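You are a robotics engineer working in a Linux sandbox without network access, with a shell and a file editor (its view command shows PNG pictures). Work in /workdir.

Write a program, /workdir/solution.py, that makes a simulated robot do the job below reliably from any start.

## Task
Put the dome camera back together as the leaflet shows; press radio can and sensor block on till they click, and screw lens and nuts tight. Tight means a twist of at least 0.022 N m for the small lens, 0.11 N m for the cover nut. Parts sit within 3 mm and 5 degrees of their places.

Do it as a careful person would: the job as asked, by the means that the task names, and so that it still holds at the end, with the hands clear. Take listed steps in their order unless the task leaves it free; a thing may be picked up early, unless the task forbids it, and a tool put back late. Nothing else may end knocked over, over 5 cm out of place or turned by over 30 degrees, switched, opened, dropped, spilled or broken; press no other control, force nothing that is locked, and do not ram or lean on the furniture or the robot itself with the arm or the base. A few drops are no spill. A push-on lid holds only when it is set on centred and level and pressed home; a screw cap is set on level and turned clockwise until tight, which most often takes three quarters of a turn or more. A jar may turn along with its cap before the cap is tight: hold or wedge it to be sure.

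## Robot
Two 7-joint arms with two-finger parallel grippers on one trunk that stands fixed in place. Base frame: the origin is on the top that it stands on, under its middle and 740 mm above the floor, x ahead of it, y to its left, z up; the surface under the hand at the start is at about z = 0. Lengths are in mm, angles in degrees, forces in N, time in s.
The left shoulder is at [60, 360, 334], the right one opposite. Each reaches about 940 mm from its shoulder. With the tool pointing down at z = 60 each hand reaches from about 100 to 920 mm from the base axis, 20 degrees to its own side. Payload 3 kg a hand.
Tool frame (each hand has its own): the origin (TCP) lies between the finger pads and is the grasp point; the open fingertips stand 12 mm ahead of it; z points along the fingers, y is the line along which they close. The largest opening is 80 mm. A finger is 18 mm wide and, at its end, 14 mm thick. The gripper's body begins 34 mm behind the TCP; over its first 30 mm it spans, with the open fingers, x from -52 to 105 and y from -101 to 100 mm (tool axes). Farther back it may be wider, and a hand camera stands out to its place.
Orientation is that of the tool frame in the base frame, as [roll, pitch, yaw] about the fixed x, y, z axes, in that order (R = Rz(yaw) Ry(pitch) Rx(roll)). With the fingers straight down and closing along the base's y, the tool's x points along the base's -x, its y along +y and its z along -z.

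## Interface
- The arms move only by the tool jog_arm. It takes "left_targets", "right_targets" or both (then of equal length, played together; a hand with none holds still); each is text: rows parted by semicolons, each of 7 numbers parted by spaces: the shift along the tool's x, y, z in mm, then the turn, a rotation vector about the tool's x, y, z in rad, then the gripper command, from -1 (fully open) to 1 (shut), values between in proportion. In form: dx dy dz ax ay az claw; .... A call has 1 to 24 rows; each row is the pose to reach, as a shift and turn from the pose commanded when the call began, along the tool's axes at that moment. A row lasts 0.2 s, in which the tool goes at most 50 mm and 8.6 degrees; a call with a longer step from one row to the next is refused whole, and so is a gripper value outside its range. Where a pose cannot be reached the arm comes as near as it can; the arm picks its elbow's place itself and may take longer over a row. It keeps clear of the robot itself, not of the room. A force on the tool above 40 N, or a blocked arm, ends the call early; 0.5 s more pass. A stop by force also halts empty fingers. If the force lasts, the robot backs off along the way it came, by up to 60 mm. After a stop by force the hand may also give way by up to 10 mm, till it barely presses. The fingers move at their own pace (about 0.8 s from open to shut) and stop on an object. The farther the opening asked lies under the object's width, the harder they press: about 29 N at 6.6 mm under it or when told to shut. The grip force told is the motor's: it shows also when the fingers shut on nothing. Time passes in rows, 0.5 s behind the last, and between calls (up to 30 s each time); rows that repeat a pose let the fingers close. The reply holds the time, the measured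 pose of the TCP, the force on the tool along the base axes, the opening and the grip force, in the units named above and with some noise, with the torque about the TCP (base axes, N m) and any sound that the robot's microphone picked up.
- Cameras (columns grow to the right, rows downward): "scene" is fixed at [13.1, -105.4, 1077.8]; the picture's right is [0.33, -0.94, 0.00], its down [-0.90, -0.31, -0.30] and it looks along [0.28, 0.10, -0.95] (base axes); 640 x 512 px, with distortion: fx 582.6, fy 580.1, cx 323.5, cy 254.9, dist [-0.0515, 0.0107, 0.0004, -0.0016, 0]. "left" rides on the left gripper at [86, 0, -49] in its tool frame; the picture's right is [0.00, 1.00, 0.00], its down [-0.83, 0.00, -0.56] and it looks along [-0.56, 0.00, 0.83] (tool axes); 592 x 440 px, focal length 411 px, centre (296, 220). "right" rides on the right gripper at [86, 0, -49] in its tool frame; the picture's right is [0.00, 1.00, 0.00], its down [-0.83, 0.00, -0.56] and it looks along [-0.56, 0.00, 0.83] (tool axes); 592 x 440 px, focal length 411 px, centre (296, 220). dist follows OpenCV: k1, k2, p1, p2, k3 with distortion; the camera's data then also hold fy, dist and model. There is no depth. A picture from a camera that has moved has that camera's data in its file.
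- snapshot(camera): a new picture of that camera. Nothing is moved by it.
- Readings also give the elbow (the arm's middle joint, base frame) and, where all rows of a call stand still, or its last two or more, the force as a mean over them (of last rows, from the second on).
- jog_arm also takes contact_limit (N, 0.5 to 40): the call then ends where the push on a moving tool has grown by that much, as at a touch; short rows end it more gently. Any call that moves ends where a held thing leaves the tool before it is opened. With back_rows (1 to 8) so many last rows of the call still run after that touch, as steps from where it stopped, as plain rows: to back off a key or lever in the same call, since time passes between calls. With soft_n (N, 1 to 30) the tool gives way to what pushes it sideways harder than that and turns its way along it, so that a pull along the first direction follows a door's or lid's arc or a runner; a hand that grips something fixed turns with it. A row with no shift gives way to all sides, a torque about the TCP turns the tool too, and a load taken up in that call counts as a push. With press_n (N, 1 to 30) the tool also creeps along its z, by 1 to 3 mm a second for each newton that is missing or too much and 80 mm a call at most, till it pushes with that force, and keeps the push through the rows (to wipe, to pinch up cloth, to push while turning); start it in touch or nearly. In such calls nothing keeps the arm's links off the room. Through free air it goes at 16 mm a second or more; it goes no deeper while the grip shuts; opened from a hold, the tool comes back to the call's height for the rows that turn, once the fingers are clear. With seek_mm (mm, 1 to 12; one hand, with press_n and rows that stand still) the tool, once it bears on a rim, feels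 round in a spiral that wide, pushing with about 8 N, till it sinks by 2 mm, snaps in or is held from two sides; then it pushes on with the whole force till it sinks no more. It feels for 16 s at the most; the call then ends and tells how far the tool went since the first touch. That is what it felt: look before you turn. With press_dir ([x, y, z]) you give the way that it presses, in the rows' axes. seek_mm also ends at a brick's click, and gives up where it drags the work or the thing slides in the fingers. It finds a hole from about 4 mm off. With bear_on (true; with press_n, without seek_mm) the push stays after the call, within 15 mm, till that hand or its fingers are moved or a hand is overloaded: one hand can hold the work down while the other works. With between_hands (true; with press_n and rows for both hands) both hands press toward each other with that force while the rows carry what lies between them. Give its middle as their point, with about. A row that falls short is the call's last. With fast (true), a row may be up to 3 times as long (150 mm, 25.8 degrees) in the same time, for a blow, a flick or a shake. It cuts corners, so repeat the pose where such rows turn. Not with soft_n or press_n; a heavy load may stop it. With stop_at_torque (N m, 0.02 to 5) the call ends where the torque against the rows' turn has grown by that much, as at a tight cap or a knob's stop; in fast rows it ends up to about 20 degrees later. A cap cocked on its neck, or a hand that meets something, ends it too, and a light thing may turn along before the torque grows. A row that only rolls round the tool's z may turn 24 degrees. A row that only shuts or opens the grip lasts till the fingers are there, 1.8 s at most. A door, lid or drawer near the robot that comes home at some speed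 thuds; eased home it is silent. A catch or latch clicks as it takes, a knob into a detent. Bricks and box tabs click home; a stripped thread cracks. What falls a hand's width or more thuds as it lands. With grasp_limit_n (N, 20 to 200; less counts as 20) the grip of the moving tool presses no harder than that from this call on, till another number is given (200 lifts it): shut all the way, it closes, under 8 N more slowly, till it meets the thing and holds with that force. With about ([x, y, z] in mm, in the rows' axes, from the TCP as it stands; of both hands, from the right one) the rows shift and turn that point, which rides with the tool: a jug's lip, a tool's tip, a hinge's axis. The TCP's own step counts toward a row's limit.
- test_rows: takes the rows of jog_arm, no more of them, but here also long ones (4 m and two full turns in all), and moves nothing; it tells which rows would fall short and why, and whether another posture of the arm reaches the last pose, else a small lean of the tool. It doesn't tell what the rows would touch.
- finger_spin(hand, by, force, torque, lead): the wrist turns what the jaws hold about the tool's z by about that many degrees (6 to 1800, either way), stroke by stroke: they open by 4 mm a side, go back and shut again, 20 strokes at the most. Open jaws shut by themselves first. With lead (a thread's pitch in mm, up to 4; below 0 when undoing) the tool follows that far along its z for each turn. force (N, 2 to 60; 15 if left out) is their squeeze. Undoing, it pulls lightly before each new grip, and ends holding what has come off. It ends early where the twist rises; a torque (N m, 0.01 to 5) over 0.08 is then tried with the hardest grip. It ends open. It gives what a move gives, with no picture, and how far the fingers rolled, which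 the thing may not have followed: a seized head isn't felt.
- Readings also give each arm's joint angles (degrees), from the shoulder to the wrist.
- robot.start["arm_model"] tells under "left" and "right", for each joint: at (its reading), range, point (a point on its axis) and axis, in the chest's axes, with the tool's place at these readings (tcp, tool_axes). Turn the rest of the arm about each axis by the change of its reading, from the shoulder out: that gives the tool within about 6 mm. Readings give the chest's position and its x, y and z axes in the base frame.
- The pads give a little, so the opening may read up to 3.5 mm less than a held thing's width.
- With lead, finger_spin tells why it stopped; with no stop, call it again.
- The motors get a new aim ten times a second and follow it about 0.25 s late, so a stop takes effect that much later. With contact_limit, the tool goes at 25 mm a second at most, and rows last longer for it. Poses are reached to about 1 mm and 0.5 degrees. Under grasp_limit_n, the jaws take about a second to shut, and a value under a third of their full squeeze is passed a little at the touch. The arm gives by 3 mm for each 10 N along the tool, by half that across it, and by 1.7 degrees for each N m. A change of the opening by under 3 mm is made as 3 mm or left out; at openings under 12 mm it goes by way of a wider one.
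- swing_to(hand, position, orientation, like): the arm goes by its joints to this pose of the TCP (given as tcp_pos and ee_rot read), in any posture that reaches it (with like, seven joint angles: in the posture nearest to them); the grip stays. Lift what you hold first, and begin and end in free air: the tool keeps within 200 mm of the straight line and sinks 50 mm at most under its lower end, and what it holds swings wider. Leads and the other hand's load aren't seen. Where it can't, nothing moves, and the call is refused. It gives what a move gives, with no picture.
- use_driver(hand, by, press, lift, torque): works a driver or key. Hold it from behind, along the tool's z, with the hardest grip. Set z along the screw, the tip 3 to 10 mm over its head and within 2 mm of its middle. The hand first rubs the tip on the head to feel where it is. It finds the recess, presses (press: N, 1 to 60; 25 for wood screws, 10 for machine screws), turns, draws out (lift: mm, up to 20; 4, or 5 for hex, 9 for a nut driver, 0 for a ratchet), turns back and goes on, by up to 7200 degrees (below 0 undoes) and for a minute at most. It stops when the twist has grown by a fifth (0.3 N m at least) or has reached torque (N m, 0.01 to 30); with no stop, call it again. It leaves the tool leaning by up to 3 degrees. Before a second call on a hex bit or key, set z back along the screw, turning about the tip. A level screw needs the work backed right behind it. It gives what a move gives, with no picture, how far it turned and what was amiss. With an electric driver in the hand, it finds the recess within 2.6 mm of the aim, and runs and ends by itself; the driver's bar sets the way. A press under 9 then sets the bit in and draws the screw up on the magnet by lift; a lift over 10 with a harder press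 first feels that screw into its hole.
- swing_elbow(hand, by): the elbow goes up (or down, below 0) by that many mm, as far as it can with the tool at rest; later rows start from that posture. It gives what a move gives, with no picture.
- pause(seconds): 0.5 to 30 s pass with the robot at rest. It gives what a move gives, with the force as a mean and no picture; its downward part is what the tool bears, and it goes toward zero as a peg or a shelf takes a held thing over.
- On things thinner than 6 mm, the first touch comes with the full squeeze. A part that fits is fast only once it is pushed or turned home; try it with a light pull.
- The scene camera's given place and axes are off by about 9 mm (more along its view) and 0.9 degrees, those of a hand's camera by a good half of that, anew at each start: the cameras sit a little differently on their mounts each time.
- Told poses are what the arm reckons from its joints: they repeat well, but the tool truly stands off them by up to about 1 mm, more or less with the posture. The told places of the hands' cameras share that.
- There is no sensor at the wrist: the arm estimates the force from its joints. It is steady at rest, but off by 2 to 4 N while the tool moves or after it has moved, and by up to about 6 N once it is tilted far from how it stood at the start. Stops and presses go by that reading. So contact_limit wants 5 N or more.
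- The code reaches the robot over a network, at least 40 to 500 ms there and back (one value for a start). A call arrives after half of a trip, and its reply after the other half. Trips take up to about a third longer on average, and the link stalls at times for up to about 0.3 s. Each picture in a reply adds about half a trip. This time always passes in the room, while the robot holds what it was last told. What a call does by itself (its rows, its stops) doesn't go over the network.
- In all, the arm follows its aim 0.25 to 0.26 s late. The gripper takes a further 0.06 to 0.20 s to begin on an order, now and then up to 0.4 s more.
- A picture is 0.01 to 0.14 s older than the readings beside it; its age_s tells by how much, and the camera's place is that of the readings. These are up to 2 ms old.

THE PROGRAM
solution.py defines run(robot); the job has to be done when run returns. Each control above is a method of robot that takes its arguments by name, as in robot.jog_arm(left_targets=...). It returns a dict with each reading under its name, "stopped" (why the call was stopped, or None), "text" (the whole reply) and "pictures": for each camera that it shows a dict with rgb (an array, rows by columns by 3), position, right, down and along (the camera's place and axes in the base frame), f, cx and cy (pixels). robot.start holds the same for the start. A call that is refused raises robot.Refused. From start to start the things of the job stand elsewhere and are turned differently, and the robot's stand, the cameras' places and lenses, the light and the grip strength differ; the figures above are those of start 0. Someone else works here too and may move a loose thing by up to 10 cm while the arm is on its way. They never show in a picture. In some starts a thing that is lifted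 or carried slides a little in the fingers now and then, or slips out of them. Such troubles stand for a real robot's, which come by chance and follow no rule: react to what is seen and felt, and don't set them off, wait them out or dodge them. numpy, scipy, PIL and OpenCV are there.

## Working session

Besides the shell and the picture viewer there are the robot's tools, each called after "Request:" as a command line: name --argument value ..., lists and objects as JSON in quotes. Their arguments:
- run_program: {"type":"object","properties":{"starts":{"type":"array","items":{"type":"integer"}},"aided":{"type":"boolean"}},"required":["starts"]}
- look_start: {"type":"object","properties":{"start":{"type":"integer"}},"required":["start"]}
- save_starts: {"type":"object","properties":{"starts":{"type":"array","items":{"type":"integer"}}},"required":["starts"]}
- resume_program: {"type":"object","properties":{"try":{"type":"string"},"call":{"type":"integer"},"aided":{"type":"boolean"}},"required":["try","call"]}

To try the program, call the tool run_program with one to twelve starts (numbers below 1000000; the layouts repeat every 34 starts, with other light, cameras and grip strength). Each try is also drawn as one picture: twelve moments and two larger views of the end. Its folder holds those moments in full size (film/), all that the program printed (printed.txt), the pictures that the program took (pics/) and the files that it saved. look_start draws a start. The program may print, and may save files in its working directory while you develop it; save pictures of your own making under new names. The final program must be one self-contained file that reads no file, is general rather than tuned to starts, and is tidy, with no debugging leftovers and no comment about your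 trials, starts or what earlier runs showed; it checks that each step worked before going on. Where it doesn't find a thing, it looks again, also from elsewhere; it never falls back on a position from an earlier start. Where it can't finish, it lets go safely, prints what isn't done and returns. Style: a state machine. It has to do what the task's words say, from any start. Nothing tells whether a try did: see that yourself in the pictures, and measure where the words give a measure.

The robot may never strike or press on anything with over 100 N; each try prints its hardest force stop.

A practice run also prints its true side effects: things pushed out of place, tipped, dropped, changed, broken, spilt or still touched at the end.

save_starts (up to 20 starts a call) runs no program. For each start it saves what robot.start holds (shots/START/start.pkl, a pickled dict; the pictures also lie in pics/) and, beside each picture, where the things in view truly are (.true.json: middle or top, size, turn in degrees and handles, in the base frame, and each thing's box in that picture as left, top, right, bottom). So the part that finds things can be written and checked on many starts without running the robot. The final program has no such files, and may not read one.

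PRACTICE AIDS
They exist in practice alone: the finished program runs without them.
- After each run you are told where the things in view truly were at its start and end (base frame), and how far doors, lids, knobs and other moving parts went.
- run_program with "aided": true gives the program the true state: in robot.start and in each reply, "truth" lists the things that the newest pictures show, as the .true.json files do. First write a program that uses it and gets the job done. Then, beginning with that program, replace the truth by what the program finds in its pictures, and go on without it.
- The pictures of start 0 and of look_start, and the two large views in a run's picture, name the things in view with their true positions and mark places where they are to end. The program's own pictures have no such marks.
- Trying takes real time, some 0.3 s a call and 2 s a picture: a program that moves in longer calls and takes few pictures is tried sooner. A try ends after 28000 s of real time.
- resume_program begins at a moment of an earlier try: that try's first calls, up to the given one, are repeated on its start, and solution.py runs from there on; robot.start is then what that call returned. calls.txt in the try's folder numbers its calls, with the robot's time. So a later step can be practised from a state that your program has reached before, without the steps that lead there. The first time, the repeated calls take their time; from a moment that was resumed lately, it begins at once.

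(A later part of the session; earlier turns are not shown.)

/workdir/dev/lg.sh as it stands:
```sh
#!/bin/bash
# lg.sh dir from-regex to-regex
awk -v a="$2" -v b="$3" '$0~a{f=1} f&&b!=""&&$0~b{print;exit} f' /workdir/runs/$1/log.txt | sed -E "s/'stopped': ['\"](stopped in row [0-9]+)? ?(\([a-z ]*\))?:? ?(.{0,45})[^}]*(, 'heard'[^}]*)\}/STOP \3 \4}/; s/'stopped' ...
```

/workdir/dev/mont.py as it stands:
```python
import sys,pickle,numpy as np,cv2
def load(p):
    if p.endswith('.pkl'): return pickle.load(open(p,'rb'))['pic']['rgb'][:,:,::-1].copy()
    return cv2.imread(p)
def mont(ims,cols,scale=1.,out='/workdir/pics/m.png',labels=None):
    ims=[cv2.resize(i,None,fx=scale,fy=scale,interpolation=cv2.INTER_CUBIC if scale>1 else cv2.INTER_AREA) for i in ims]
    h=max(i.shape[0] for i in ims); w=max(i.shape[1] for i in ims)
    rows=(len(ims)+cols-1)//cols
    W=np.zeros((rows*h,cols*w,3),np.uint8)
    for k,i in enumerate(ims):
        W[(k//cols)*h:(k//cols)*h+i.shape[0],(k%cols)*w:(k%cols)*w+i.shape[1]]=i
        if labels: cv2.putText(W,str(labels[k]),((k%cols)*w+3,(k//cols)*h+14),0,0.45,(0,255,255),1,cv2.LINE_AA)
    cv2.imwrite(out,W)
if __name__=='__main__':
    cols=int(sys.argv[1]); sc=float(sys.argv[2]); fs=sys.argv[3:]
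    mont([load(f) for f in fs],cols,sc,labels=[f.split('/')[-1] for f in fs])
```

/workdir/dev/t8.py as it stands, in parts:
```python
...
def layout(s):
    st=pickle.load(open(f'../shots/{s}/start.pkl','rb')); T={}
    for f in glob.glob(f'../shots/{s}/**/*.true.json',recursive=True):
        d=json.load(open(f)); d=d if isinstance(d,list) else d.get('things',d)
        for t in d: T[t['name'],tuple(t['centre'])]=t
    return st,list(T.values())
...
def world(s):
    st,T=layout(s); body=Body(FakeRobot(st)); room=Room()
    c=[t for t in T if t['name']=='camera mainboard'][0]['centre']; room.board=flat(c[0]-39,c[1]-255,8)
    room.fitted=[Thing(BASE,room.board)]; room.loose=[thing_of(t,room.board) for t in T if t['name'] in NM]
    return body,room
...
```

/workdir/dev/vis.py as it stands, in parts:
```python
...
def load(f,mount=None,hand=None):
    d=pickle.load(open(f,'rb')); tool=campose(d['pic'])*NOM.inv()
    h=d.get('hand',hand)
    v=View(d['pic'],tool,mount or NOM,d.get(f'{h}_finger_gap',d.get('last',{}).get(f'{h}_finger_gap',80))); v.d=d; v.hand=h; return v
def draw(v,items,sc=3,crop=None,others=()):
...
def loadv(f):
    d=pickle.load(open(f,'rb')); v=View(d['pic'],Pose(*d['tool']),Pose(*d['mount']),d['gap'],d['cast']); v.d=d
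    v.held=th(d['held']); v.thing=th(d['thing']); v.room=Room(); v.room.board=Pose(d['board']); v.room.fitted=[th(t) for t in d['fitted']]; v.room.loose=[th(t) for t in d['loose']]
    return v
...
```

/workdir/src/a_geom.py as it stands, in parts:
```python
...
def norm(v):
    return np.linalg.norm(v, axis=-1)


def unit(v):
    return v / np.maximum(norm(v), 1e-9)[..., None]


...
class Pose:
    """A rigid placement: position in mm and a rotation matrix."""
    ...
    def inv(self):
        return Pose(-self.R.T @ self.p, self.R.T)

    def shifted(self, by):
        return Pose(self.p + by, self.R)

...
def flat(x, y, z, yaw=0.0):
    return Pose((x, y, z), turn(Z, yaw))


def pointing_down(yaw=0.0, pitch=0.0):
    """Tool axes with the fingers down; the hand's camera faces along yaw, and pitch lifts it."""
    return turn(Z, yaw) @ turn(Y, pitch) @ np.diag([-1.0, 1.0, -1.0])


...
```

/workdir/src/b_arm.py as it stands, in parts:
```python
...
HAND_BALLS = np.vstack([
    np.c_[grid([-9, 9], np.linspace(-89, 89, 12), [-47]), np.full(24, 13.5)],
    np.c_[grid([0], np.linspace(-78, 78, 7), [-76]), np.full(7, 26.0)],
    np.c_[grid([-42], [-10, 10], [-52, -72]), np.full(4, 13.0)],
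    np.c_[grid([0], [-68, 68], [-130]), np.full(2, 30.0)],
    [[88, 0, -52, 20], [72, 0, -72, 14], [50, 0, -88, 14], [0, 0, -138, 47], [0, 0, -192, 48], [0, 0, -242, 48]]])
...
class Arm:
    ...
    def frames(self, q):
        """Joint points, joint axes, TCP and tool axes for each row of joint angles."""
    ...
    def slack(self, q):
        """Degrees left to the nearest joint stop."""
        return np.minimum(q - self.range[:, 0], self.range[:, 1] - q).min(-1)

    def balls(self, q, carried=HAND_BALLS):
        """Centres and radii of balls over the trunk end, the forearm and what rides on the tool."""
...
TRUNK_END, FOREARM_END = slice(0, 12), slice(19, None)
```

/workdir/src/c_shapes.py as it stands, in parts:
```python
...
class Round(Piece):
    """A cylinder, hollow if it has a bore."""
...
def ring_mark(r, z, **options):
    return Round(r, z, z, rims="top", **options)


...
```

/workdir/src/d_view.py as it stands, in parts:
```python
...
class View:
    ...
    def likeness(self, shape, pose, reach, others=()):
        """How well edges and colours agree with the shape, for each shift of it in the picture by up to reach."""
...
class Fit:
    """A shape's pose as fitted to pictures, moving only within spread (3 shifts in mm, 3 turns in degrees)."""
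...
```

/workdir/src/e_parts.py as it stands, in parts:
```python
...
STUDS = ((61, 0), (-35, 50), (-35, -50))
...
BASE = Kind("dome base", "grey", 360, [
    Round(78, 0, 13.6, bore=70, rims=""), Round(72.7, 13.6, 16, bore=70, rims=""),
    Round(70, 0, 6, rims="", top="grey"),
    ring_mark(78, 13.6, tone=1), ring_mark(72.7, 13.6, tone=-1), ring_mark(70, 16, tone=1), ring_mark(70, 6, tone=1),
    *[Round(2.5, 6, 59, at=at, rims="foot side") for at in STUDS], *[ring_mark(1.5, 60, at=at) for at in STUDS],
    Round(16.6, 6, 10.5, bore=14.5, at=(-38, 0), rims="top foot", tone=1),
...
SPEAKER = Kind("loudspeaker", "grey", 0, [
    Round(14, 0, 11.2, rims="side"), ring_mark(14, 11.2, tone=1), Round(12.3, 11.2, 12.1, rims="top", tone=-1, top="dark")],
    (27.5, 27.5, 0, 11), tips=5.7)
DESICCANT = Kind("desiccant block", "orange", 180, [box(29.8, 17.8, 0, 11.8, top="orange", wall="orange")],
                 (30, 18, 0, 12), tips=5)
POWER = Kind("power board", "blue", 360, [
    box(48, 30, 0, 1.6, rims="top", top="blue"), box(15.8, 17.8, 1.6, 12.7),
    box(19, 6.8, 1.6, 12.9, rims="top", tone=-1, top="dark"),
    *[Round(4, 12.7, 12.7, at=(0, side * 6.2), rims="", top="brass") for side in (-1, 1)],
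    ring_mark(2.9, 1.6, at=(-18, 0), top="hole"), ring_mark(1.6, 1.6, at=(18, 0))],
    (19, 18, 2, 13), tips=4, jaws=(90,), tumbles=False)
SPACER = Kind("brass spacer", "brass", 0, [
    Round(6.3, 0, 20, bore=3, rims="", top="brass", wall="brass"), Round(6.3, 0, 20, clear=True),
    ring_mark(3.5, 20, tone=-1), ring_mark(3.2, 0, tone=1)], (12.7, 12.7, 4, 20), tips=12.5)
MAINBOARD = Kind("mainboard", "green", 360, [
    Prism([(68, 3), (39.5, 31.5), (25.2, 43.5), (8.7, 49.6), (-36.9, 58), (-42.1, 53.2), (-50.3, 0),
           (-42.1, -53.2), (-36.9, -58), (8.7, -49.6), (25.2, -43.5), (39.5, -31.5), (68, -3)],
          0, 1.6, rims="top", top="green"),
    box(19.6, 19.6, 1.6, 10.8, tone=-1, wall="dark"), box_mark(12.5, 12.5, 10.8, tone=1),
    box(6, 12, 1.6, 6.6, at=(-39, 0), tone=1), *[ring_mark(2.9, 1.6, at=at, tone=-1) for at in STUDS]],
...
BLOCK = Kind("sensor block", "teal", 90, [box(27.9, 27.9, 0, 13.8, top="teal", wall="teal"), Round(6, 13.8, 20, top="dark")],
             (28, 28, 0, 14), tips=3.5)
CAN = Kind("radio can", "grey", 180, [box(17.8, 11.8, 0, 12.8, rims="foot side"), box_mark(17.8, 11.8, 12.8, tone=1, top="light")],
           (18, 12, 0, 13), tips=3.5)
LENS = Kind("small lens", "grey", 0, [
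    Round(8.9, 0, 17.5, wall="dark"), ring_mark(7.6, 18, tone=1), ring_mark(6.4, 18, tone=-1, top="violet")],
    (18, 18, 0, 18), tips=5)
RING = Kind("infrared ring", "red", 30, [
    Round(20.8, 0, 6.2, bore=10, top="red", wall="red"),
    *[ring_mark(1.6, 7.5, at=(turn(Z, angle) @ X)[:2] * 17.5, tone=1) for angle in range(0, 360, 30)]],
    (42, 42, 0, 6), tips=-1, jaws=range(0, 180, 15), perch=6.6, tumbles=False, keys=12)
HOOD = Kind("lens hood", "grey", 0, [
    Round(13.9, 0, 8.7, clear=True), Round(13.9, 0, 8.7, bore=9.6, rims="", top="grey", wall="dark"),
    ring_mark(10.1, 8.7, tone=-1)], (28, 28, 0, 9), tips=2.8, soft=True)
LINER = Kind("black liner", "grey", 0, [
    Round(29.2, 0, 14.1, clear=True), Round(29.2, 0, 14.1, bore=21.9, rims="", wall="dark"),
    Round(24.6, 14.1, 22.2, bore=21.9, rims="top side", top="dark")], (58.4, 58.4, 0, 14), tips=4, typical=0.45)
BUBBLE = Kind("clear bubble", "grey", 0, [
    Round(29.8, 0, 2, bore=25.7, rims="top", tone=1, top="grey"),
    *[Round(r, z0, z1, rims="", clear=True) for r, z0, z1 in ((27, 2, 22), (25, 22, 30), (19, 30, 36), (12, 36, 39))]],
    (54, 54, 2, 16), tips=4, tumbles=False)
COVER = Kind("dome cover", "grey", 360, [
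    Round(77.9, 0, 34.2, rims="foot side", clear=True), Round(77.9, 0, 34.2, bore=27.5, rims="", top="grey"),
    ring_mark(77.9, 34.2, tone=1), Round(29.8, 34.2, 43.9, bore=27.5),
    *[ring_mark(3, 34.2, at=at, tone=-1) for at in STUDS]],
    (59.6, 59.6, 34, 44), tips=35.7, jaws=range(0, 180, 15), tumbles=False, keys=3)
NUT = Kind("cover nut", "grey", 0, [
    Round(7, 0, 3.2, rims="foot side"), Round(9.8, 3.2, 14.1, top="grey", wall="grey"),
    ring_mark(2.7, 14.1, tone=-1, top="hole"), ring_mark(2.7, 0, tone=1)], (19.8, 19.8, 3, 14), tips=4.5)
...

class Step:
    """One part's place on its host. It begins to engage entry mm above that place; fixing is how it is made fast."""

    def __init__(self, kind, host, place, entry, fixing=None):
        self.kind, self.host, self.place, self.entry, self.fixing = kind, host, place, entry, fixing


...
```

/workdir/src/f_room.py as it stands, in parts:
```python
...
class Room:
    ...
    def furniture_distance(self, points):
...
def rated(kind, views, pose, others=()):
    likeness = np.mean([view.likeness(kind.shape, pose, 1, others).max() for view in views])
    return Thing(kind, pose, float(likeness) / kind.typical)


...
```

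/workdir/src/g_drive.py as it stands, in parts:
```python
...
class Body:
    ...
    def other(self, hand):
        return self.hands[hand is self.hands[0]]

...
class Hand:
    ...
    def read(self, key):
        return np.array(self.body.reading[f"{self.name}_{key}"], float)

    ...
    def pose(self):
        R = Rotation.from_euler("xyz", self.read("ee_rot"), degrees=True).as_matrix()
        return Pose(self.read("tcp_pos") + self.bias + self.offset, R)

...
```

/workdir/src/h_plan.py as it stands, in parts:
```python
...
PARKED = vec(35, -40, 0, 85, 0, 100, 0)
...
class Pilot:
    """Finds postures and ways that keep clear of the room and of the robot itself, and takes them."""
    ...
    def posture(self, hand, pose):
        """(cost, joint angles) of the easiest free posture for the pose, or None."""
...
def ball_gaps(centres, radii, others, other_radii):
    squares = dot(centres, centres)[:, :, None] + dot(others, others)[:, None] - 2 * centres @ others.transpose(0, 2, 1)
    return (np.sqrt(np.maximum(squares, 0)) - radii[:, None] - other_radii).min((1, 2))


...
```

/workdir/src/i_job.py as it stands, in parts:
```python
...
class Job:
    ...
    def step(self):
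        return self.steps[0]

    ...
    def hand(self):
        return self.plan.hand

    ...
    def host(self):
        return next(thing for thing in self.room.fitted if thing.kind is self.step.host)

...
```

```bash
cd /workdir; grep -n "heard" runs/017_start1/log.txt | sed -E "s/ p\[.*g[0-9.\/]+ / /" | cut -c1-260;  W=220 dev/lg.sh 017_start1 "^CHOOSE .cover nut" "" | grep -E "^(SCREW|INSERT|ALIGN|VERIFY|CARRY)|TRUTH|TOUCH|REL|fit|finge|STOP|plan|press_n|!!" | grep -v "TEXT fingers" | sed -E "s/'(by|force|lead)': [0-9.]+,? ?//g" | cut -c1-200
```

```text
46:  #346 541.2 jog_a l {'press_n': 28.0} {'heard': 'snap'}
111:  #383 591.7 jog_a l {'press_n': 28.0} {'heard': 'snap'}
  plan ('right', True, 19.8, 159, ([ 275.6 , -461.39,   24.5 ]), ([ 0.,  0., -1.]), 30, ([ 361.31, -154.82,   72.41]), ([ 0.,  0., -1.]))
  plan ('right', True, 19.8, 153, ([ 275.62, -461.24,   24.5 ]), ([ 0.,  0., -1.]), 43, ([ 361.31, -154.82,   72.41]), ([ 0.,  0., -1.]))
CARRY [cover nut] real 694
ALIGN [cover nut] real 700
   fit cover nut d [-0.    0.18 -0.19] [-0.  0.  0.] [ 361.03 -155.35   77.73] y-90.8 t0.2 sup 0.74 n86
   fit cover nut d [-0.    0.15 -1.68] [-0.  0.  0.] [ 361.04 -155.38   77.72] y-90.8 t0.2 sup 0.74 n79
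   fit cover nut d [-0.   -0.1  -0.11] [-0.  0.  0.] [ 361.09 -155.62   74.65] y-90.8 t0.2 sup 0.22 n97
   fit cover nut d [-0.   -0.05 -0.02] [-0. -0.  0.] [ 361.08 -155.58   73.07] y-90.8 t0.2 sup 0.17 n109
   fit cover nut d [ 0.   -0.07  0.25] [-0. -0. -0.] [ 361.08 -155.59   71.29] y-90.8 t0.2 sup 0.15 n107
   fit cover nut d [ 0.    0.02 -0.06] [-0. -0. -0.] [ 361.05 -155.51   70.1 ] y-90.8 t0.2 sup 0.22 n109
   fit dome cover d [-0.27  0.32  0.07] [ 0.    0.   -0.24] [ 300.04 -153.61   21.78] y-1.1 t0.0 sup 0.74 n490
INSERT [cover nut] real 709
  #645 1041.6 jog_a r {cl: 6.0} p[ 360.7 -154.6   81.9] F[-0.4, -0.5, -1.6] g19.0/31.0 {STOP the force on the tool changed by as much as w}
  TOUCH height 10.197591816239225
SCREW [cover nut] real 715
  TRUTH [([149.0, -246.0, 7.0], -133.0, 0, [0.0, 14.0]), ([299.0, -554.0, 15.0], -113.0, 0, [8.0, 22.0]), ([360.0, -155.0, 73.0], 30.0, 0, [66.0, 80.0])]
  #648 1080.4 finge r {'torque': 0.16, } p[ 360.5 -155.2   81. ] F[-1.2, -0.4, -2.1] g31.0/0.0 {'fingers rolled': 500.0, 'strokes': 4}
     TEXT stops so far: 1, the hardest at 44 N | fingers rolled: 500.0 | strokes: 4
  TRUTH [([149.0, -246.0, 7.0], -133.0, 0, [0.0, 14.0]), ([299.0, -554.0, 15.0], -113.0, 0, [8.0, 22.0]), ([360.0, -156.0, 67.0], -110.0, 0, [60.0, 74.0])]
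  #650 1119.6 finge r {'torque': 0.16, } p[ 360.8 -155.2   79.3] F[-2.6, -0.8, -2.0] g31.0/0.1 {'fingers rolled': 500.0, 'strokes': 5}
     TEXT stops so far: 1, the hardest at 44 N | fingers rolled: 500.0 | strokes: 5
  TRUTH [([149.0, -246.0, 7.0], -133.0, 0, [0.0, 14.0]), ([299.0, -554.0, 15.0], -113.0, 0, [8.0, 22.0]), ([360.0, -156.0, 66.0], 111.0, 0, [59.0, 73.0])]
  #652 1149.7 finge r {'torque': 0.16, } p[ 360.6 -154.9   78.9] F[-1.4, -0.6, -0.8] g31.0/0.0 {'fingers rolled': 500.0, 'strokes': 4}
     TEXT stops so far: 1, the hardest at 44 N | fingers rolled: 500.0 | strokes: 4
  TRUTH [([149.0, -246.0, 7.0], -133.0, 0, [0.0, 14.0]), ([299.0, -554.0, 15.0], -113.0, 0, [8.0, 22.0]), ([360.0, -156.0, 65.0], -28.0, 0, [58.0, 72.0])]
  #654 1187.8 finge r {'torque': 0.16, } p[ 360.3 -155.1   78.2] F[-2.0, 0.4, -0.7] g31.0/0.1 {'fingers rolled': 500.0, 'strokes': 4}
     TEXT stops so far: 1, the hardest at 44 N | fingers rolled: 500.0 | strokes: 4
  TRUTH [([149.0, -246.0, 7.0], -133.0, 0, [0.0, 14.0]), ([299.0, -554.0, 15.0], -113.0, 0, [8.0, 22.0]), ([360.0, -156.0, 64.0], -166.0, 0, [57.0, 71.0])]
  #656 1222.0 finge r {'torque': 0.16, } p[ 360.9 -155.6   77.2] F[-0.7, 1.1, -0.2] g30.6/0.0 {STOP the twist at the wrist rose to the torque ask}
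     TEXT stops so far: 1, the hardest at 44 N | fingers rolled: 283.0 | strokes: 4 | stopped: the twist at the wrist rose to the torque asked for
  TRUTH [([149.0, -246.0, 7.0], -133.0, 0, [0.0, 14.0]), ([299.0, -554.0, 15.0], -113.0, 0, [8.0, 22.0]), ([360.0, -156.0, 63.0], -52.0, 0, [56.0, 70.0])]
  #658 1235.7 finge r {'torque': 0.16, } p[ 360.7 -155.4   76.9] F[-0.8, -0.6, -0.1] g29.4/0.0 {STOP the twist at the wrist rose to the torque ask}
     TEXT stops so far: 1, the hardest at 44 N | fingers rolled: 30.0 | strokes: 2 | stopped: the twist at the wrist rose to the torque asked for
  TRUTH [([149.0, -246.0, 7.0], -133.0, 0, [0.0, 14.0]), ([299.0, -554.0, 15.0], -113.0, 0, [8.0, 22.0]), ([360.0, -156.0, 63.0], -53.0, 0, [56.0, 70.0])]
  #660 1251.3 finge r {'torque': 0.16, } p[ 361.1 -155.3   76.9] F[-1.8, -0.7, -0.5] g29.4/0.0 {STOP the twist at the wrist rose to the torque ask}
     TEXT stops so far: 1, the hardest at 44 N | fingers rolled: 63.0 | strokes: 3 | stopped: the twist at the wrist rose to the torque asked for
  TRUTH [([149.0, -246.0, 7.0], -133.0, 0, [0.0, 14.0]), ([299.0, -554.0, 15.0], -113.0, 0, [8.0, 22.0]), ([360.0, -156.0, 63.0], -54.0, 0, [56.0, 70.0])]
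RELEASE [cover nut] real 1286
VERIFY [cover nut] real 1289
  REL [ 0.55 -0.47  5.2 ] y-88.3 t1.2 [('cover nut', [149.0, -246.0, 7.0], -133.0, 0, [0.0, 14.0]), ('cover nut', [299.0, -554.0, 15.0], -113.0, 0, [8.0, 22.0]), ('cover nut', [360.0, -156.0, 63.0], -
   fit cover nut d [ 0.03 -0.27  0.04] [ 0.  0. -0.] [ 361.06 -155.03   56.02] y-89.4 t0.0 sup 0.79 n92
  free fit [ 361.06 -155.03   56.02] y-89.4 t0.0
   fit cover nut d [ 0.07 -0.27 -0.  ] [ 0.  0. -0.] [ 361.1  -155.03   55.98] y-89.4 t0.0 sup 0.80 n92
  plan ('left', False, np.float64(19.8), 135, ([ 148.73, -244.92,   16.12]), ([-0.11, -0.39, -0.91]), 40, ([440.28,  -2.29,  24.12]), ([ 0.35, -0.2 , -0.91]))
  plan ('left', False, np.float64(19.8), 127, ([ 148.54, -245.68,   16.11]), ([-0.11, -0.39, -0.91]), 35, ([440.28,  -2.29,  24.12]), ([ 0.35, -0.2 , -0.91]))
CARRY [cover nut] real 1323
  #687 1294.3 jog_a l {cl: 5} p[440.   -2.3  24.5] F[-1.1, 2.4, 3.8] g18.9/31.7 {STOP the force on the tool changed by as much as w}
  plan ('left', True, 19.8, 12, ([440.04,  -2.3 ,  24.49]), ([ 0.,  0., -1.]), 12, ([ 265.99, -102.96,   72.48]), ([ 0.,  0., -1.]))
  plan ('left', True, 19.8, 2, ([440.11,  -2.4 ,  24.51]), ([ 0.,  0., -1.]), 4, ([ 265.99, -102.96,   72.48]), ([ 0.,  0., -1.]))
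CARRY [cover nut] real 1385
ALIGN [cover nut] real 1387
   fit cover nut d [-0.    0.06 -0.26] [-0.  0.  0.] [ 266.53 -103.1    78.27] y-1.2 t0.0 sup 0.54 n101
   fit cover nut d [-0.    0.06 -1.71] [0. 0. 0.] [ 266.53 -103.09   78.22] y-1.2 t0.0 sup 0.52 n101
   fit cover nut d [0.  0.  0.8] [-0. -0. -0.] [ 266.48 -103.12   74.21] y-1.2 t0.0 sup 0.16 n100
   fit cover nut d [-0.   -0.01 -0.4 ] [-0.  0.  0.] [ 266.47 -103.13   73.91] y-1.2 t0.0 sup 0.16 n100
   fit cover nut d [ 0.   -0.05  0.9 ] [-0.  0.  0.] [ 266.44 -103.15   71.11] y-1.2 t0.0 sup 0.20 n104
   fit cover nut d [-0.    0.   -0.55] [0. 0. 0.] [ 266.49 -103.12   71.06] y-1.2 t0.0 sup 0.22 n105
   fit dome cover d [-0.33 -1.66 -0.  ] [ 0.    0.   -0.02] [ 299.71 -155.27   21.78] y-1.1 t0.0 sup 0.82 n268
INSERT [cover nut] real 1395
  #721 1345.6 jog_a l {cl: 6.0} p[ 265.6 -104.2   77.2] F[-0.9, 2.3, 3.1] g18.7/31.1 {STOP the force on the tool changed by as much as w}
  TOUCH height 5.087847132883596
SCREW [cover nut] real 1405
  TRUTH [([265.0, -105.0, 68.0], -68.0, 0, [61.0, 75.0]), ([299.0, -554.0, 15.0], -113.0, 0, [8.0, 22.0]), ([360.0, -156.0, 63.0], -54.0, 0, [56.0, 70.0]), ([299.0, -155.0, 38.0], -91.0, 0, [8.0, 68.0
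  TRUTH [([265.0, -105.0, 68.0], 73.0, 0, [61.0, 75.0]), ([299.0, -554.0, 15.0], -113.0, 0, [8.0, 22.0]), ([360.0, -156.0, 63.0], -54.0, 0, [56.0, 70.0]), ([299.0, -155.0, 38.0], -91.0, 0, [8.0, 68.0]
  TRUTH [([265.0, -105.0, 67.0], -147.0, 0, [60.0, 74.0]), ([299.0, -554.0, 15.0], -113.0, 0, [8.0, 22.0]), ([360.0, -156.0, 63.0], -54.0, 0, [56.0, 70.0]), ([299.0, -155.0, 38.0], -91.0, 0, [8.0, 68.
  #736 1394.3 finge l {'torque': 0.16, } p[ 264.2 -103.7   75.9] F[-0.4, 2.3, 1.3] g31.2/0.0 {'fingers rolled': 500.0, 'strokes': 4}
     TEXT stops so far: 1, the hardest at 44 N | fingers rolled: 500.0 | strokes: 4
  TRUTH [([264.0, -104.0, 66.0], 76.0, 0, [59.0, 73.0]), ([299.0, -554.0, 15.0], -113.0, 0, [8.0, 22.0]), ([360.0, -155.0, 63.0], -53.0, 0, [56.0, 70.0]), ([299.0, -155.0, 38.0], -90.0, 0, [8.0, 68.0]
  #738 1433.5 finge l {'torque': 0.16, } p[ 264.2 -103.3   75.2] F[-0.8, 1.0, 0.7] g30.7/0.1 {'fingers rolled': 500.0, 'strokes': 5}
     TEXT stops so far: 1, the hardest at 44 N | fingers rolled: 500.0 | strokes: 5
  TRUTH [([264.0, -104.0, 65.0], -54.0, 0, [58.0, 72.0]), ([299.0, -554.0, 15.0], -113.0, 0, [8.0, 22.0]), ([359.0, -154.0, 63.0], -53.0, 0, [56.0, 70.0]), ([298.0, -154.0, 38.0], -90.0, 0, [8.0, 68.0
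  #740 1463.3 finge l {'torque': 0.16, } p[265.  -99.7  75.6] F[-1.6, 1.1, 1.7] g29.8/0.1 {'fingers rolled': 500.0, 'strokes': 4}
     TEXT stops so far: 1, the hardest at 44 N | fingers rolled: 500.0 | strokes: 4
  TRUTH [([264.0, -101.0, 64.0], 167.0, 0, [57.0, 71.0]), ([299.0, -554.0, 15.0], -113.0, 0, [8.0, 22.0]), ([359.0, -153.0, 63.0], -54.0, 0, [56.0, 70.0]), ([298.0, -152.0, 38.0], -91.0, 0, [8.0, 68.0
  #742 1498.5 finge l {'torque': 0.16, } p[265.2 -98.5  76.1] F[0.1, 1.5, 0.3] g29.8/0.0 {STOP the twist at the wrist rose to the torque ask}
     TEXT stops so far: 1, the hardest at 44 N | fingers rolled: 256.0 | strokes: 4 | stopped: the twist at the wrist rose to the torque asked for
  TRUTH [([265.0, -99.0, 63.0], -91.0, 0, [56.0, 70.0]), ([299.0, -554.0, 15.0], -113.0, 0, [8.0, 22.0]), ([359.0, -152.0, 63.0], -55.0, 0, [56.0, 70.0]), ([298.0, -150.0, 38.0], -92.0, 0, [8.0, 68.0]
  #744 1510.5 finge l {'torque': 0.16, } p[264.8 -98.4  76. ] F[-0.7, 2.0, 1.0] g29.8/0.1 {STOP the twist at the wrist rose to the torque ask}
     TEXT stops so far: 1, the hardest at 44 N | fingers rolled: 2.0 | strokes: 2 | stopped: the twist at the wrist rose to the torque asked for
  TRUTH [([265.0, -99.0, 63.0], -92.0, 0, [56.0, 70.0]), ([299.0, -554.0, 15.0], -113.0, 0, [8.0, 22.0]), ([359.0, -152.0, 63.0], -55.0, 0, [56.0, 70.0]), ([298.0, -150.0, 38.0], -92.0, 0, [8.0, 68.0]
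  #746 1526.2 finge l {'torque': 0.16, } p[264.8 -98.   76.4] F[-0.8, 0.8, 1.2] g30.7/0.1 {STOP the twist at the wrist rose to the torque ask}
     TEXT stops so far: 1, the hardest at 44 N | fingers rolled: 59.0 | strokes: 2 | stopped: the twist at the wrist rose to the torque asked for
  TRUTH [([265.0, -99.0, 63.0], -93.0, 0, [56.0, 70.0]), ([299.0, -554.0, 15.0], -113.0, 0, [8.0, 22.0]), ([359.0, -152.0, 63.0], -55.0, 0, [56.0, 70.0]), ([298.0, -150.0, 38.0], -92.0, 0, [8.0, 68.0]
RELEASE [cover nut] real 2160
VERIFY [cover nut] real 2165
  REL [-1.35  6.68  4.29] y-141.9 t0.6 [('cover nut', [265.0, -99.0, 63.0], -93.0, 0, [56.0, 70.0]), ('cover nut', [299.0, -554.0, 15.0], -113.0, 0, [8.0, 22.0]), ('cover nut', [359.0, -152.0, 63.0], 
   fit cover nut d [-0.09 -0.07 -0.48] [0. 0. 0.] [ 265.59 -104.68   55.5 ] y-143.0 t0.0 sup 0.15 n92
  free fit [ 265.59 -104.68   55.5 ] y-143.0 t0.0
   fit cover nut d [ 0.15 -0.36 -0.  ] [0. 0. 0.] [ 265.83 -104.97   55.98] y-143.0 t0.0 sup 0.13 n92
  plan ('right', True, 19.8, 83, ([ 299.58, -553.23,   24.51]), ([ 0.,  0., -1.]), 211, ([ 263.76, -204.59,   72.48]), ([ 0.,  0., -1.]))
  plan ('right', True, 19.8, 88, ([ 299.38, -553.55,   24.49]), ([ 0.,  0., -1.]), 206, ([ 263.76, -204.59,   72.48]), ([ 0.,  0., -1.]))
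CARRY [cover nut] real 2237
  !! swing_to swing_to was refused: it found no way there; nothing moved
```

```bash
cd /workdir; FULL=1 W=330 dev/lg.sh 017_start1 "^INSERT .dome" "^RELEASE" | head -3; grep -A1 "#608" runs/017_start1/log.txt | cut -c150-600; tail -12 runs/017_start1/log.txt | cut -c1-170; echo; FULL=1 W=170 dev/lg.sh 011_start14 "^APPROACH" "^FINISH" | tail -14; cd dev; cat > t18.py <<'E'
from t8 import *
import json
for s in range(34):
    st,T=layout(s); print(s,[(t['name'][-5:],t['yaw']) for t in T if t['name'] in('black liner','infrared ring','lens hood')][:3],end='; ') if s<8 else 0
print()
def parts(P,hand,q,balls):
    c,r=hand.arm.balls(q,balls); o,orr=P.body.other(hand).arm.balls(PARKED)
    return np.round([(P.room.furniture_distance(c[:,7:])-r[7:]).min(), ball_gaps(c[:,10:],r[10:],o,orr)[0], ball_gaps(c[:,FOREARM_END],r[FOREARM_END],c[:,TRUNK_END],r[TRUNK_END])[0]])
body,room=world(1); P=Pilot(body,room); h=body.hands[1]
for yaw in range(0,360,45):
    f=P.posture(h,Pose((263.8,-204.6,115),pointing_down(yaw)))
    if f: print(yaw,round(f[0]),f[1].round(),h.arm.slack(f[1]).round(),parts(P,h,f[1],HAND_BALLS))
print(h.arm.range.T)
E
python3 t18.py
```

```text
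INSERT [dome cover] real 648
  #608 990.0 jog_a r {cl: 6.0} p[ 299.5 -154.9   69.1] r[179.9, 0.2, -150.5] F[-1.0, 0.8, -3.1] T[0.03, -0.12, -0.02] g59.2/30.9 {STOP the force on the tool passed its limit at 44 }
  TOUCH height -0.3307481477811649
ed': 'stopped in row 24 (right hand): the force on the tool passed its limit at 44 N (the readings are from after the stop); the commanded pose is now the measured one', 'stopped in row 24 (right hand)': 'the force on the tool passed its limit at 44 N (the readings are from after the stop); the commanded pose is now the measured one'}

  #770 1566.8 jog_a r {'contact_limit': 6.0} p[ 298.4 -553.5   25. ] r[-180.0, 0.0, -105.4] F[-1.0, -1.5, -1.5] T[0.19, -0.05, 0.02] g29.4/0.0 
  #771 1567.9 pause r {'seconds': 0.5} p[ 298.6 -553.4   25.1] r[-180.0, 0.1, -105.4] F[-1.1, -1.4, -1.6] T[0.18, -0.06, 0.02] g29.4/0.1 
  #772 1569.0 jog_a r  p[ 298.6 -553.4   25. ] r[-180.0, 0.1, -105.4] F[-1.2, -1.3, -1.6] T[0.17, -0.06, 0.02] g18.7/30.7 
  #773 1570.2 jog_a r  p[ 299.  -553.1   34.5] r[180.0, 0.1, -105.3] F[-1.4, -0.1, -1.9] T[0.0, -0.18, 0.04] g18.7/31.3 
  #774 1571.6 jog_a r  p[ 299.  -553.8  120.3] r[-180.0, 0.1, -105.4] F[-3.5, 0.6, -3.5] T[-0.01, -0.24, -0.1] g18.7/30.9 
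CARRY [cover nut] real 2237
  !! swing_to swing_to was refused: it found no way there; nothing moved
  SETBACK swing_to was refused: it found no way there; nothing moved
RECOVER [cover nut] real 2238
  #775 1572.6 jog_a l  p[277.4 208.9 839.9] r[179.9, 35.0, 144.8] F[-1.1, 2.5, 2.4] T[-0.05, 0.05, 0.0] g80.0/0.0 
  #776 1573.4 jog_a l  p[277.5 208.9 839.9] r[179.9, 35.0, 144.8] F[-1.1, 2.4, 2.4] T[-0.04, 0.05, 0.0] g80.0/0.0 
FINISH [cover nut] real 2245

  plan ('left', True, 18, 217, ([110.33,  88.61,  16.99]), ([ 0.,  0., -1.]), 24, ([ 314.51, -139.44,   31.07]), ([ 0.,  0., -1.]))
PICK [desiccant block] real 328
  #108 234.4 jog_a l  p[110.6  88.6  91.8] r[-180.0, -0.1, 48.3] F[-1.4, -0.4, 0.7] T[0.06, -0.11, 0.06] g80.1/0.0 {'head pan, tilt': [-21.7, 64.1]}
  #109 236.1 jog_a l  p[110.3  88.1  43.4] r[179.9, -0.1, 48.6] F[-2.1, 0.4, -0.8] T[0.06, -0.17, 0.07] g27.5/0.0 {'head pan, tilt': [-21.7, 64.1]}
  #110 237.9 jog_a l {cl: 6.0} p[110.4  88.5  23.7] r[-179.8, 0.2, 48.2] F[-2.8, 0.7, -0.2] T[-0.11, -0.16, 0.12] g27.5/0.1 {'head pan, tilt': [-21.7, 64.1]}
  #111 239.2 jog_a l {cl: 6.0} p[110.1  88.3  16.5] r[-179.9, 0.2, 48.2] F[-1.4, 1.3, 2.1] T[0.1, -0.09, 0.16] g27.5/0.1 {'head pan, tilt': [-21.7, 64.1]}
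  #113 241.7 jog_a l  p[109.8  88.3  16.6] r[179.7, 0.0, 48.2] F[-2.2, 1.3, 3.1] T[-0.02, -0.18, 0.07] g17.2/37.0 {'head pan, tilt': [-21.7, 64.1]}
  #114 243.0 jog_a l  p[110.   88.6  26.7] r[179.7, 0.0, 48.2] F[-1.6, 1.9, 0.3] T[-0.06, -0.05, 0.05] g17.2/37.0 {'head pan, tilt': [-21.7, 64.1]}
  #115 244.4 jog_a l  p[110.9  88.2  98.7] r[179.8, 0.0, 48.4] F[-2.8, 0.5, -1.3] T[0.09, -0.27, -0.04] g17.2/36.7 {'head pan, tilt': [-21.7, 64.1]}
CARRY [desiccant block] real 340
  !! swing_to swing_to was refused: it found no way there; nothing moved
  SETBACK swing_to was refused: it found no way there; nothing moved
RECOVER [desiccant block] real 341
FINISH [desiccant block] real 341
0 [(' ring', -90.0), (' hood', -152.0), ('liner', -90.0)]; 1 [(' ring', -90.0), (' hood', -122.0), ('liner', -90.0)]; 2 [(' ring', -90.0), (' hood', 116.0), ('liner', -90.0)]; 3 [(' ring', -90.0), (' hood', -16.0), ('liner', -2.0)]; 4 [(' ring', -90.0), (' hood', -90.0), ('liner', -90.0)]; 5 [(' ring', -90.0), (' hood', -90.0), ('liner', 80.0)]; 6 [(' ring', -90.0), (' hood', -25.0), ('liner', 91.0)]; 7 [(' ring', -90.0), (' hood', 18.0), ('liner', -162.0)]; 
0 306 [ -24.   12.   69.  152.  152.  -26. -110.] 7.0 [188. 398. 100.]
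45 306 [ -24.   12.   69.  152.  152.  -26. -155.] 7.0 [160. 398.  90.]
90 306 [  98.   12.  -69.  152. -152.  -26.   94.] 7.0 [185. 381.  99.]
135 306 [  98.   12.  -69.  152. -152.  -26.   49.] 7.0 [207. 381.  75.]
180 306 [-24.  12.  69. 152. 152. -26.  70.] 7.0 [189. 398. 100.]
225 306 [-24.  12.  69. 152. 152. -26.  25.] 7.0 [160. 398. 100.]
270 306 [-24.  12.  69. 152. 152. -26. -20.] 7.0 [185. 398.  85.]
315 306 [-24.  12.  69. 152. 152. -26. -65.] 7.0 [156. 398.  78.]
[[-164.  -99. -164.    6. -164.  -33. -209.]
 [ 164.   99.  164.  174.  164.  179.  119.]]
```

```bash
cd /workdir/dev; cat > t19.py <<'E'
from t8 import *
def parts(P,hand,q,balls):
    c,r=hand.arm.balls(q,balls); o,orr=P.body.other(hand).arm.balls(PARKED)
    return np.round([(P.room.furniture_distance(c[:,7:])-r[7:]).min(), ball_gaps(c[:,10:],r[10:],o,orr).min(), ball_gaps(c[:,FOREARM_END],r[FOREARM_END],c[:,TRUNK_END],r[TRUNK_END]).min()])
def case(s,hi,a,ya,b,ybs):
    body,room=world(s); P=Pilot(body,room); h=body.hands[hi]
    fa=P.posture(h,Pose(a,pointing_down(ya))); print('start',round(fa[0]),fa[1].round(),parts(P,h,fa[1],HAND_BALLS))
    for yb in ybs:
        fb=P.posture(h,Pose(b,pointing_down(yb)))
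        if not fb: continue
        qs=np.linspace(fa[1],fb[1],30); p=h.arm.frames(qs)[2]; d=unit(p[-1]-p[0]); dev=norm(np.cross(p-p[0],d)).max()
        print('  ',yb,round(fb[0]),fb[1].round(),'dev',dev.round(),'zmin',p[:,2].min().round(),parts(P,h,qs,HAND_BALLS))
case(14,0,(110.9,88.2,98.7),48.4-180,(314.5,-139.4,98),(0,180,90,-90))
case(1,1,(299,-553.8,120),-105.4-180,(263.8,-204.6,120),(0,90,180,270))
E
python3 t19.py; grep -n "swing" ../runs/011_start14/log.txt | tail -5 | cut -c1-120
```

```text
start 275 [ 121.   15.  -50.  149. -152.  -24.   95.] [ 39. 256. 131.]
   0 9 [ 63.  24.   0. 125.  -0.  31.  63.] dev 90.0 zmin 92.0 [ -3. 113. 131.]
   180 19 [  63.   24.    0.  125.   -0.   31. -117.] dev 90.0 zmin 92.0 [ -8. 147. 131.]
   90 79 [  35.   27.   27.  124.  -22.   33. -192.] dev 83.0 zmin 80.0 [  7. 115. 131.]
   -90 9 [ 63.  24.   0. 125.  -0.  31. -27.] dev 90.0 zmin 92.0 [ -7. 148. 131.]
start 210 [ 14. -23. -67. 169. -49.  29. -81.] [136. 563.  37.]
   0 317 [ -23.   10.   68.  152.  158.  -26. -116.] dev 196.0 zmin 115.0 [123. 405.  37.]
   90 317 [  98.   10.  -68.  152. -158.  -26.  100.] dev 147.0 zmin 118.0 [121. 386.  23.]
   180 317 [-23.  10.  68. 152. 158. -26.  64.] dev 196.0 zmin 115.0 [102. 405.  37.]
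   270 317 [-23.  10.  68. 152. 158. -26. -26.] dev 196.0 zmin 115.0 [122. 405.  37.]
135:  #101 220.1 swing r  p[129.5 100.8 108.4] r[179.9, -22.0, -150.1] F[2.0, 0.3, 0.4] T[-0.03, 0.34, 0.03] g80.1/0.0 {
142:  #104 225.6 swing r  p[ 276.4 -208.4  840.2] r[179.9, 35.3, -145.1] F[-0.1, -0.2, -0.3] T[0.1, -0.17, -0.09] g80.1/
143:  #105 231.6 swing l  p[110.1  90.1  92. ] r[179.9, 0.0, 47.8] F[-1.5, -1.5, 1.1] T[0.23, -0.13, 0.02] g80.1/0.1 {'h
158:  !! swing_to swing_to was refused: it found no way there; nothing moved
159:  SETBACK swing_to was refused: it found no way there; nothing moved
```

```bash
cd /workdir; python3 - <<'E'
p='src/e_parts.py'; s=open(p).read()
a=s.index('class Step:')
s=s[:a]+'''class Thread:
    """A screw thread: its pitch, the turns till it is home, the twist to tighten it with and the squeeze for that."""

    def __init__(self, pitch, turns, twist, squeeze):
        self.pitch, self.turns, self.twist, self.squeeze = pitch, turns, twist, squeeze


class Step:
    """One part's place on its host. It begins to engage entry mm above that place, and unturned it sinks to landing."""

    def __init__(self, kind, host, place, entry, clicks=False, thread=None):
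        self.kind, self.host, self.place, self.entry, self.clicks, self.thread = kind, host, place, entry, clicks, thread
        self.landing = thread.pitch * thread.turns if thread else 0.0


STEPS = [
    Step(SPEAKER, BASE, flat(-38, 0, 6), 4.5),
    Step(DESICCANT, BASE, flat(14, -36, 6), 3.5),
    Step(POWER, BASE, flat(14, 20, 8.5, 90), 6.5),
    *[Step(SPACER, BASE, flat(*at, 6), 54) for at in STUDS],
    Step(MAINBOARD, BASE, flat(0, 0, 26), 34),
    Step(BLOCK, MAINBOARD, flat(0, 0, 4.9), 6, clicks=True),
    Step(CAN, MAINBOARD, flat(-39, 0, 1.9, 90), 5, clicks=True),
    Step(LENS, MAINBOARD, flat(0, 0, 18.9), 7, thread=Thread(0.5, 3, 0.065, 20)),
    Step(RING, MAINBOARD, flat(0, 0, 18.9), 18),
    Step(HOOD, MAINBOARD, flat(0, 0, 25.1), 12),
    Step(LINER, MAINBOARD, flat(0, 0, 1.6), 32),
    Step(BUBBLE, LINER, flat(0, 0, 15.5), 10),
    Step(COVER, BASE, flat(0, 0, 13.8), 68),
    *[Step(NUT, COVER, flat(*at, 34.2), 12.2, thread=Thread(0.8, 6, 0.17, 60)) for at in STUDS]]
'''
open(p,'w').write(s)
E
cd dev; cat > t20.py <<'E'
from vis import *
def in_place(kind,view,place,entry,others):
    fits=[Fit(kind.shape,[view],place.shifted(lift*Z),(1.5,1.5,0.3,0,0,3),(5,3,2),others) for lift in np.arange(0,min(entry,12)+2,1.5)]
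    return [(f,rated(kind,[view],f.pose,others).score) for f in fits]
for run in sys.argv[1:]:
  prev=None
  for f in sorted(glob.glob(f'../runs/{run}/v*.pkl')):
    d=pickle.load(open(f,'rb'))
    if d['state']!='verify': continue
    v=loadv(f); step=STEPS[d['step']]; host=[t for t in v.room.fitted if t.kind is step.host][0]
    goal=host.pose*step.place; place=goal*flat(0,0,0,(goal.inv()*v.thing.pose).yaw); others=[t.body for t in v.room.fitted]
    r=in_place(step.kind,v,place,step.entry,others); f0=r[0][0]; rel=place.inv()*f0.pose
    o=f'{f[-8:-4]} {step.kind.name[-8:]:8} rel {rel.p.round(1)} y{rel.yaw:.1f} n{f0.count} '+' '.join('%.2f/%.2f'%(f.support,s) for f,s in r[:6])
    if prev: 
        q=in_place(step.kind,prev,place,step.entry,others); o+='  absent %.2f/%.2f n%d'%(max(f.support for f,s in q),max(s for f,s in q),q[0][0].count)
    print(o); prev=v
E
python3 t20.py 011_start1 011_start22 017_start1
```

```text
v027 dspeaker rel [-0.   0.1  0.1] y-0.0 n116 0.78/1.00 0.76/0.98 0.61/0.90 0.23/0.58 0.15/0.19
v033 nt block rel [-0.  -0.4 -0.1] y-0.2 n72 0.94/1.19 0.72/1.13 0.55/0.76 0.61/0.74  absent 0.24/0.03 n59
v037 er board rel [0.3 0.1 0.3] y-0.0 n191 0.94/1.00 0.93/0.96 0.76/0.94 0.45/0.49 0.39/0.36 0.23/0.27  absent 0.17/0.05 n184
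v042 s spacer rel [-0.5 -0.4  0. ] y-0.0 n67 0.82/0.89 0.86/0.90 0.47/0.36 0.53/0.36 0.46/0.32 0.42/0.25  absent 0.28/0.03 n64
v047 s spacer rel [-0.  -0.5 -0. ] y0.0 n69 0.91/1.08 0.89/1.04 0.49/0.45 0.47/0.43 0.39/0.31 0.36/0.28  absent 0.11/0.01 n8
v052 s spacer rel [-0.3 -0.7 -0. ] y0.0 n54 0.91/0.92 0.87/0.89 0.51/0.35 0.50/0.31 0.42/0.25 0.47/0.25  absent 0.14/0.03 n33
v056 ainboard rel [-0.2 -0.2 -0.3] y-0.2 n418 0.83/1.25 0.82/1.26 0.32/0.67 0.31/0.48 0.21/0.42 0.25/0.41  absent 0.21/0.07 n287
v024 dspeaker rel [ 0.3 -0.2  0.2] y-0.0 n118 0.82/1.02 0.79/0.99 0.74/0.90 0.43/0.78 0.23/0.43
v032 nt block rel [-0.5  0.  -0.1] y0.2 n74 0.95/1.22 0.73/1.22 0.81/1.13 0.64/0.97  absent 0.21/0.03 n61
v036 er board rel [ 0.  -0.2  0.2] y-0.1 n190 0.95/0.94 0.93/0.89 0.81/0.82 0.46/0.40 0.35/0.32 0.36/0.30  absent 0.17/0.08 n187
v041 s spacer rel [0.2 0.  0.1] y-0.0 n72 0.87/0.95 0.92/0.95 0.92/0.93 0.50/0.39 0.49/0.34 0.43/0.24  absent 0.28/0.02 n65
v046 s spacer rel [-0.2 -0.2  0. ] y-0.0 n67 0.80/0.90 0.88/0.91 0.78/0.84 0.56/0.36 0.54/0.35 0.44/0.27  absent 0.00/0.00 n0
v051 s spacer rel [ 0.4  0.  -0. ] y-0.0 n62 0.88/0.86 0.84/0.83 0.45/0.40 0.53/0.33 0.47/0.32 0.47/0.27  absent 0.00/0.00 n0
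v056 ainboard rel [ 0.6 -0.  -0.3] y-0.2 n406 0.88/1.48 0.85/1.48 0.38/0.82 0.34/0.73 0.24/0.60 0.19/0.40  absent 0.19/0.07 n314
v004 or block rel [ 0.3 -0.3 -0.2] y0.1 n169 0.92/0.99 0.81/0.95 0.50/0.42 0.42/0.28 0.44/0.23 0.28/0.18
v009 adio can rel [-0.5 -0.3  0.1] y0.3 n68 0.98/1.22 1.00/1.24 0.61/0.59 0.61/0.60 0.52/0.51  absent 0.38/0.06 n83
v013 all lens rel [ 0.7 -1.3 -0.1] y0.0 n160 0.77/0.78 0.68/0.74 0.33/0.41 0.26/0.24 0.24/0.10 0.31/0.12  absent 0.23/0.06 n126
v017 red ring rel [-1.1 -0.2  0. ] y0.3 n287 0.75/0.80 0.74/0.77 0.45/0.51 0.28/0.22 0.31/0.27 0.28/0.26  absent 0.30/0.03 n288
v021 ens hood rel [-0.9 -0.6 -0. ] y-0.0 n151 0.93/0.99 0.66/0.92 0.29/0.17 0.24/0.19 0.25/0.18 0.30/0.18  absent 0.29/0.15 n150
v025 ck liner rel [-0.3  0.5 -0.2] y0.0 n279 0.76/0.87 0.65/0.85 0.45/0.64 0.37/0.39 0.33/0.35 0.32/0.28  absent 0.31/0.19 n279
v029 r bubble rel [-0.7  0.3 -0.3] y0.0 n174 0.70/0.82 0.43/0.74 0.33/0.62 0.18/0.13 0.18/0.08 0.20/0.08  absent 0.32/0.18 n179
v033 me cover rel [ 0.3  0.4 -0.1] y-0.6 n674 0.84/1.09 0.84/1.09 0.29/0.47 0.27/0.35 0.26/0.35 0.24/0.35  absent 0.25/0.12 n688
v038 over nut rel [ 0.3  0.1 -0. ] y-0.0 n92 0.80/0.77 0.79/0.73 0.59/0.69 0.20/0.12 0.18/0.09 0.15/0.09  absent 0.12/0.07 n84
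v045 over nut rel [ 0.1  0.4 -0. ] y0.0 n92 0.12/0.13 0.12/0.12 0.13/0.13 0.07/0.07 0.10/0.10 0.12/0.04  absent 0.00/0.00 n0
```

```bash
cd /workdir/dev; cat > t21.py <<'E'
from vis import *
ims=[]
v=loadv('../runs/017_start1/v013.pkl'); mb=[t for t in v.room.fitted if t.kind is MAINBOARD][0]
ims.append(draw(v,[(LENS.shape,mb.pose*flat(0,0,18.9))],sc=3,crop=480))
v=loadv('../runs/017_start1/v028.pkl'); print(v.d['state'])
ims.append(cv2.resize(draw(v,[(BUBBLE.shape,v.tool*v.held.pose)],sc=2,crop=720),(480,480),interpolation=cv2.INTER_AREA))
v=loadv('../runs/017_start1/v020.pkl'); print(v.d['state'])
ims.append(draw(v,[(HOOD.shape,v.tool*v.held.pose)],sc=2,crop=480))
mont(ims,3)
E
python3 t21.py
```

```text
align
align
```

View /workdir/pics/m.png

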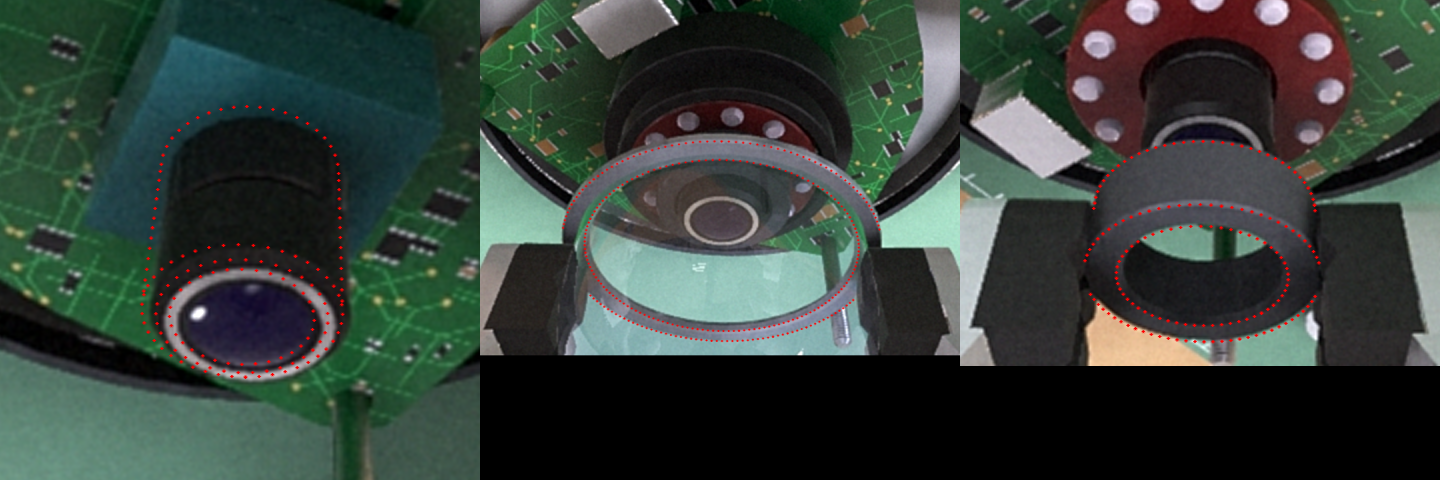

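```bash
cd /workdir/dev; cat > t22.py <<'E'
from vis import *
B=BUBBLE.shape
for name,first in (('top',[B[0]]),('top foot',[Round(29.8,0,2,bore=25.7,rims="top foot",tone=1,top="grey")]),('mix',[Round(29.8,0,2,bore=25.7,rims="foot",top="grey"),ring_mark(25.7,2,tone=-1)]),('mix2',[Round(29.8,0,2,bore=25.7,rims="foot",top="grey"),ring_mark(25.7,2,tone=-1),ring_mark(29.8,2,tone=1)])):
    sh=first+B[1:]
    v=loadv('../runs/017_start1/v028.pkl'); o=name+': '
    for dz in (-1.5,0,1.5,3):
        f=Fit(sh,[v],v.tool*v.held.pose.shifted(dz*Z),(0.04,0.2,1,0,0.05,0.5),(5,4,3,2),axes=v.tool.R); o+=' %.1f:%.2f'%(((v.tool.inv()*f.pose).p-v.held.pose.p)[2],f.support)
    for n in (26,27,29):
        v=loadv('../runs/017_start1/v%03d.pkl'%n); P=v.thing.pose if n<29 else flat(299.7,-154.2,51.2)
        f=Fit(sh,[v],P,(2,2,0.05,0,0,0)); o+='  | %s %.2f %.2f'%(f.pose.p.round(1),f.support,v.likeness(sh,f.pose,1).max())
    print(o)
E
python3 t22.py
```

```text
top:  -2.2:0.19 0.0:0.31 1.8:0.31 1.8:0.32  | [ 466.3 -290.2    8. ] 0.78 0.73  | [ 466.8 -290.8    8. ] 0.86 0.81  | [ 299.9 -154.2   51.2] 0.51 0.44
top foot:  -2.4:0.28 -0.0:0.38 1.8:0.26 1.8:0.26  | [ 466.3 -290.2    8. ] 0.52 0.48  | [ 466.8 -290.8    8. ] 0.61 0.55  | [ 300.  -154.3   51.2] 0.37 0.30
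mix:  -2.1:0.49 -0.0:0.72 1.2:0.31 2.7:0.15  | [ 466.3 -290.2    8. ] 0.89 0.82  | [ 467.1 -290.9    8. ] 0.78 0.79  | [ 300.2 -154.5   51.2] 0.53 0.45
mix2:  -2.0:0.35 -0.0:0.51 1.7:0.30 1.8:0.29  | [ 466.4 -290.2    8. ] 0.86 0.78  | [ 466.9 -290.9    8. ] 0.80 0.79  | [ 300.2 -154.4   51.2] 0.46 0.43
```

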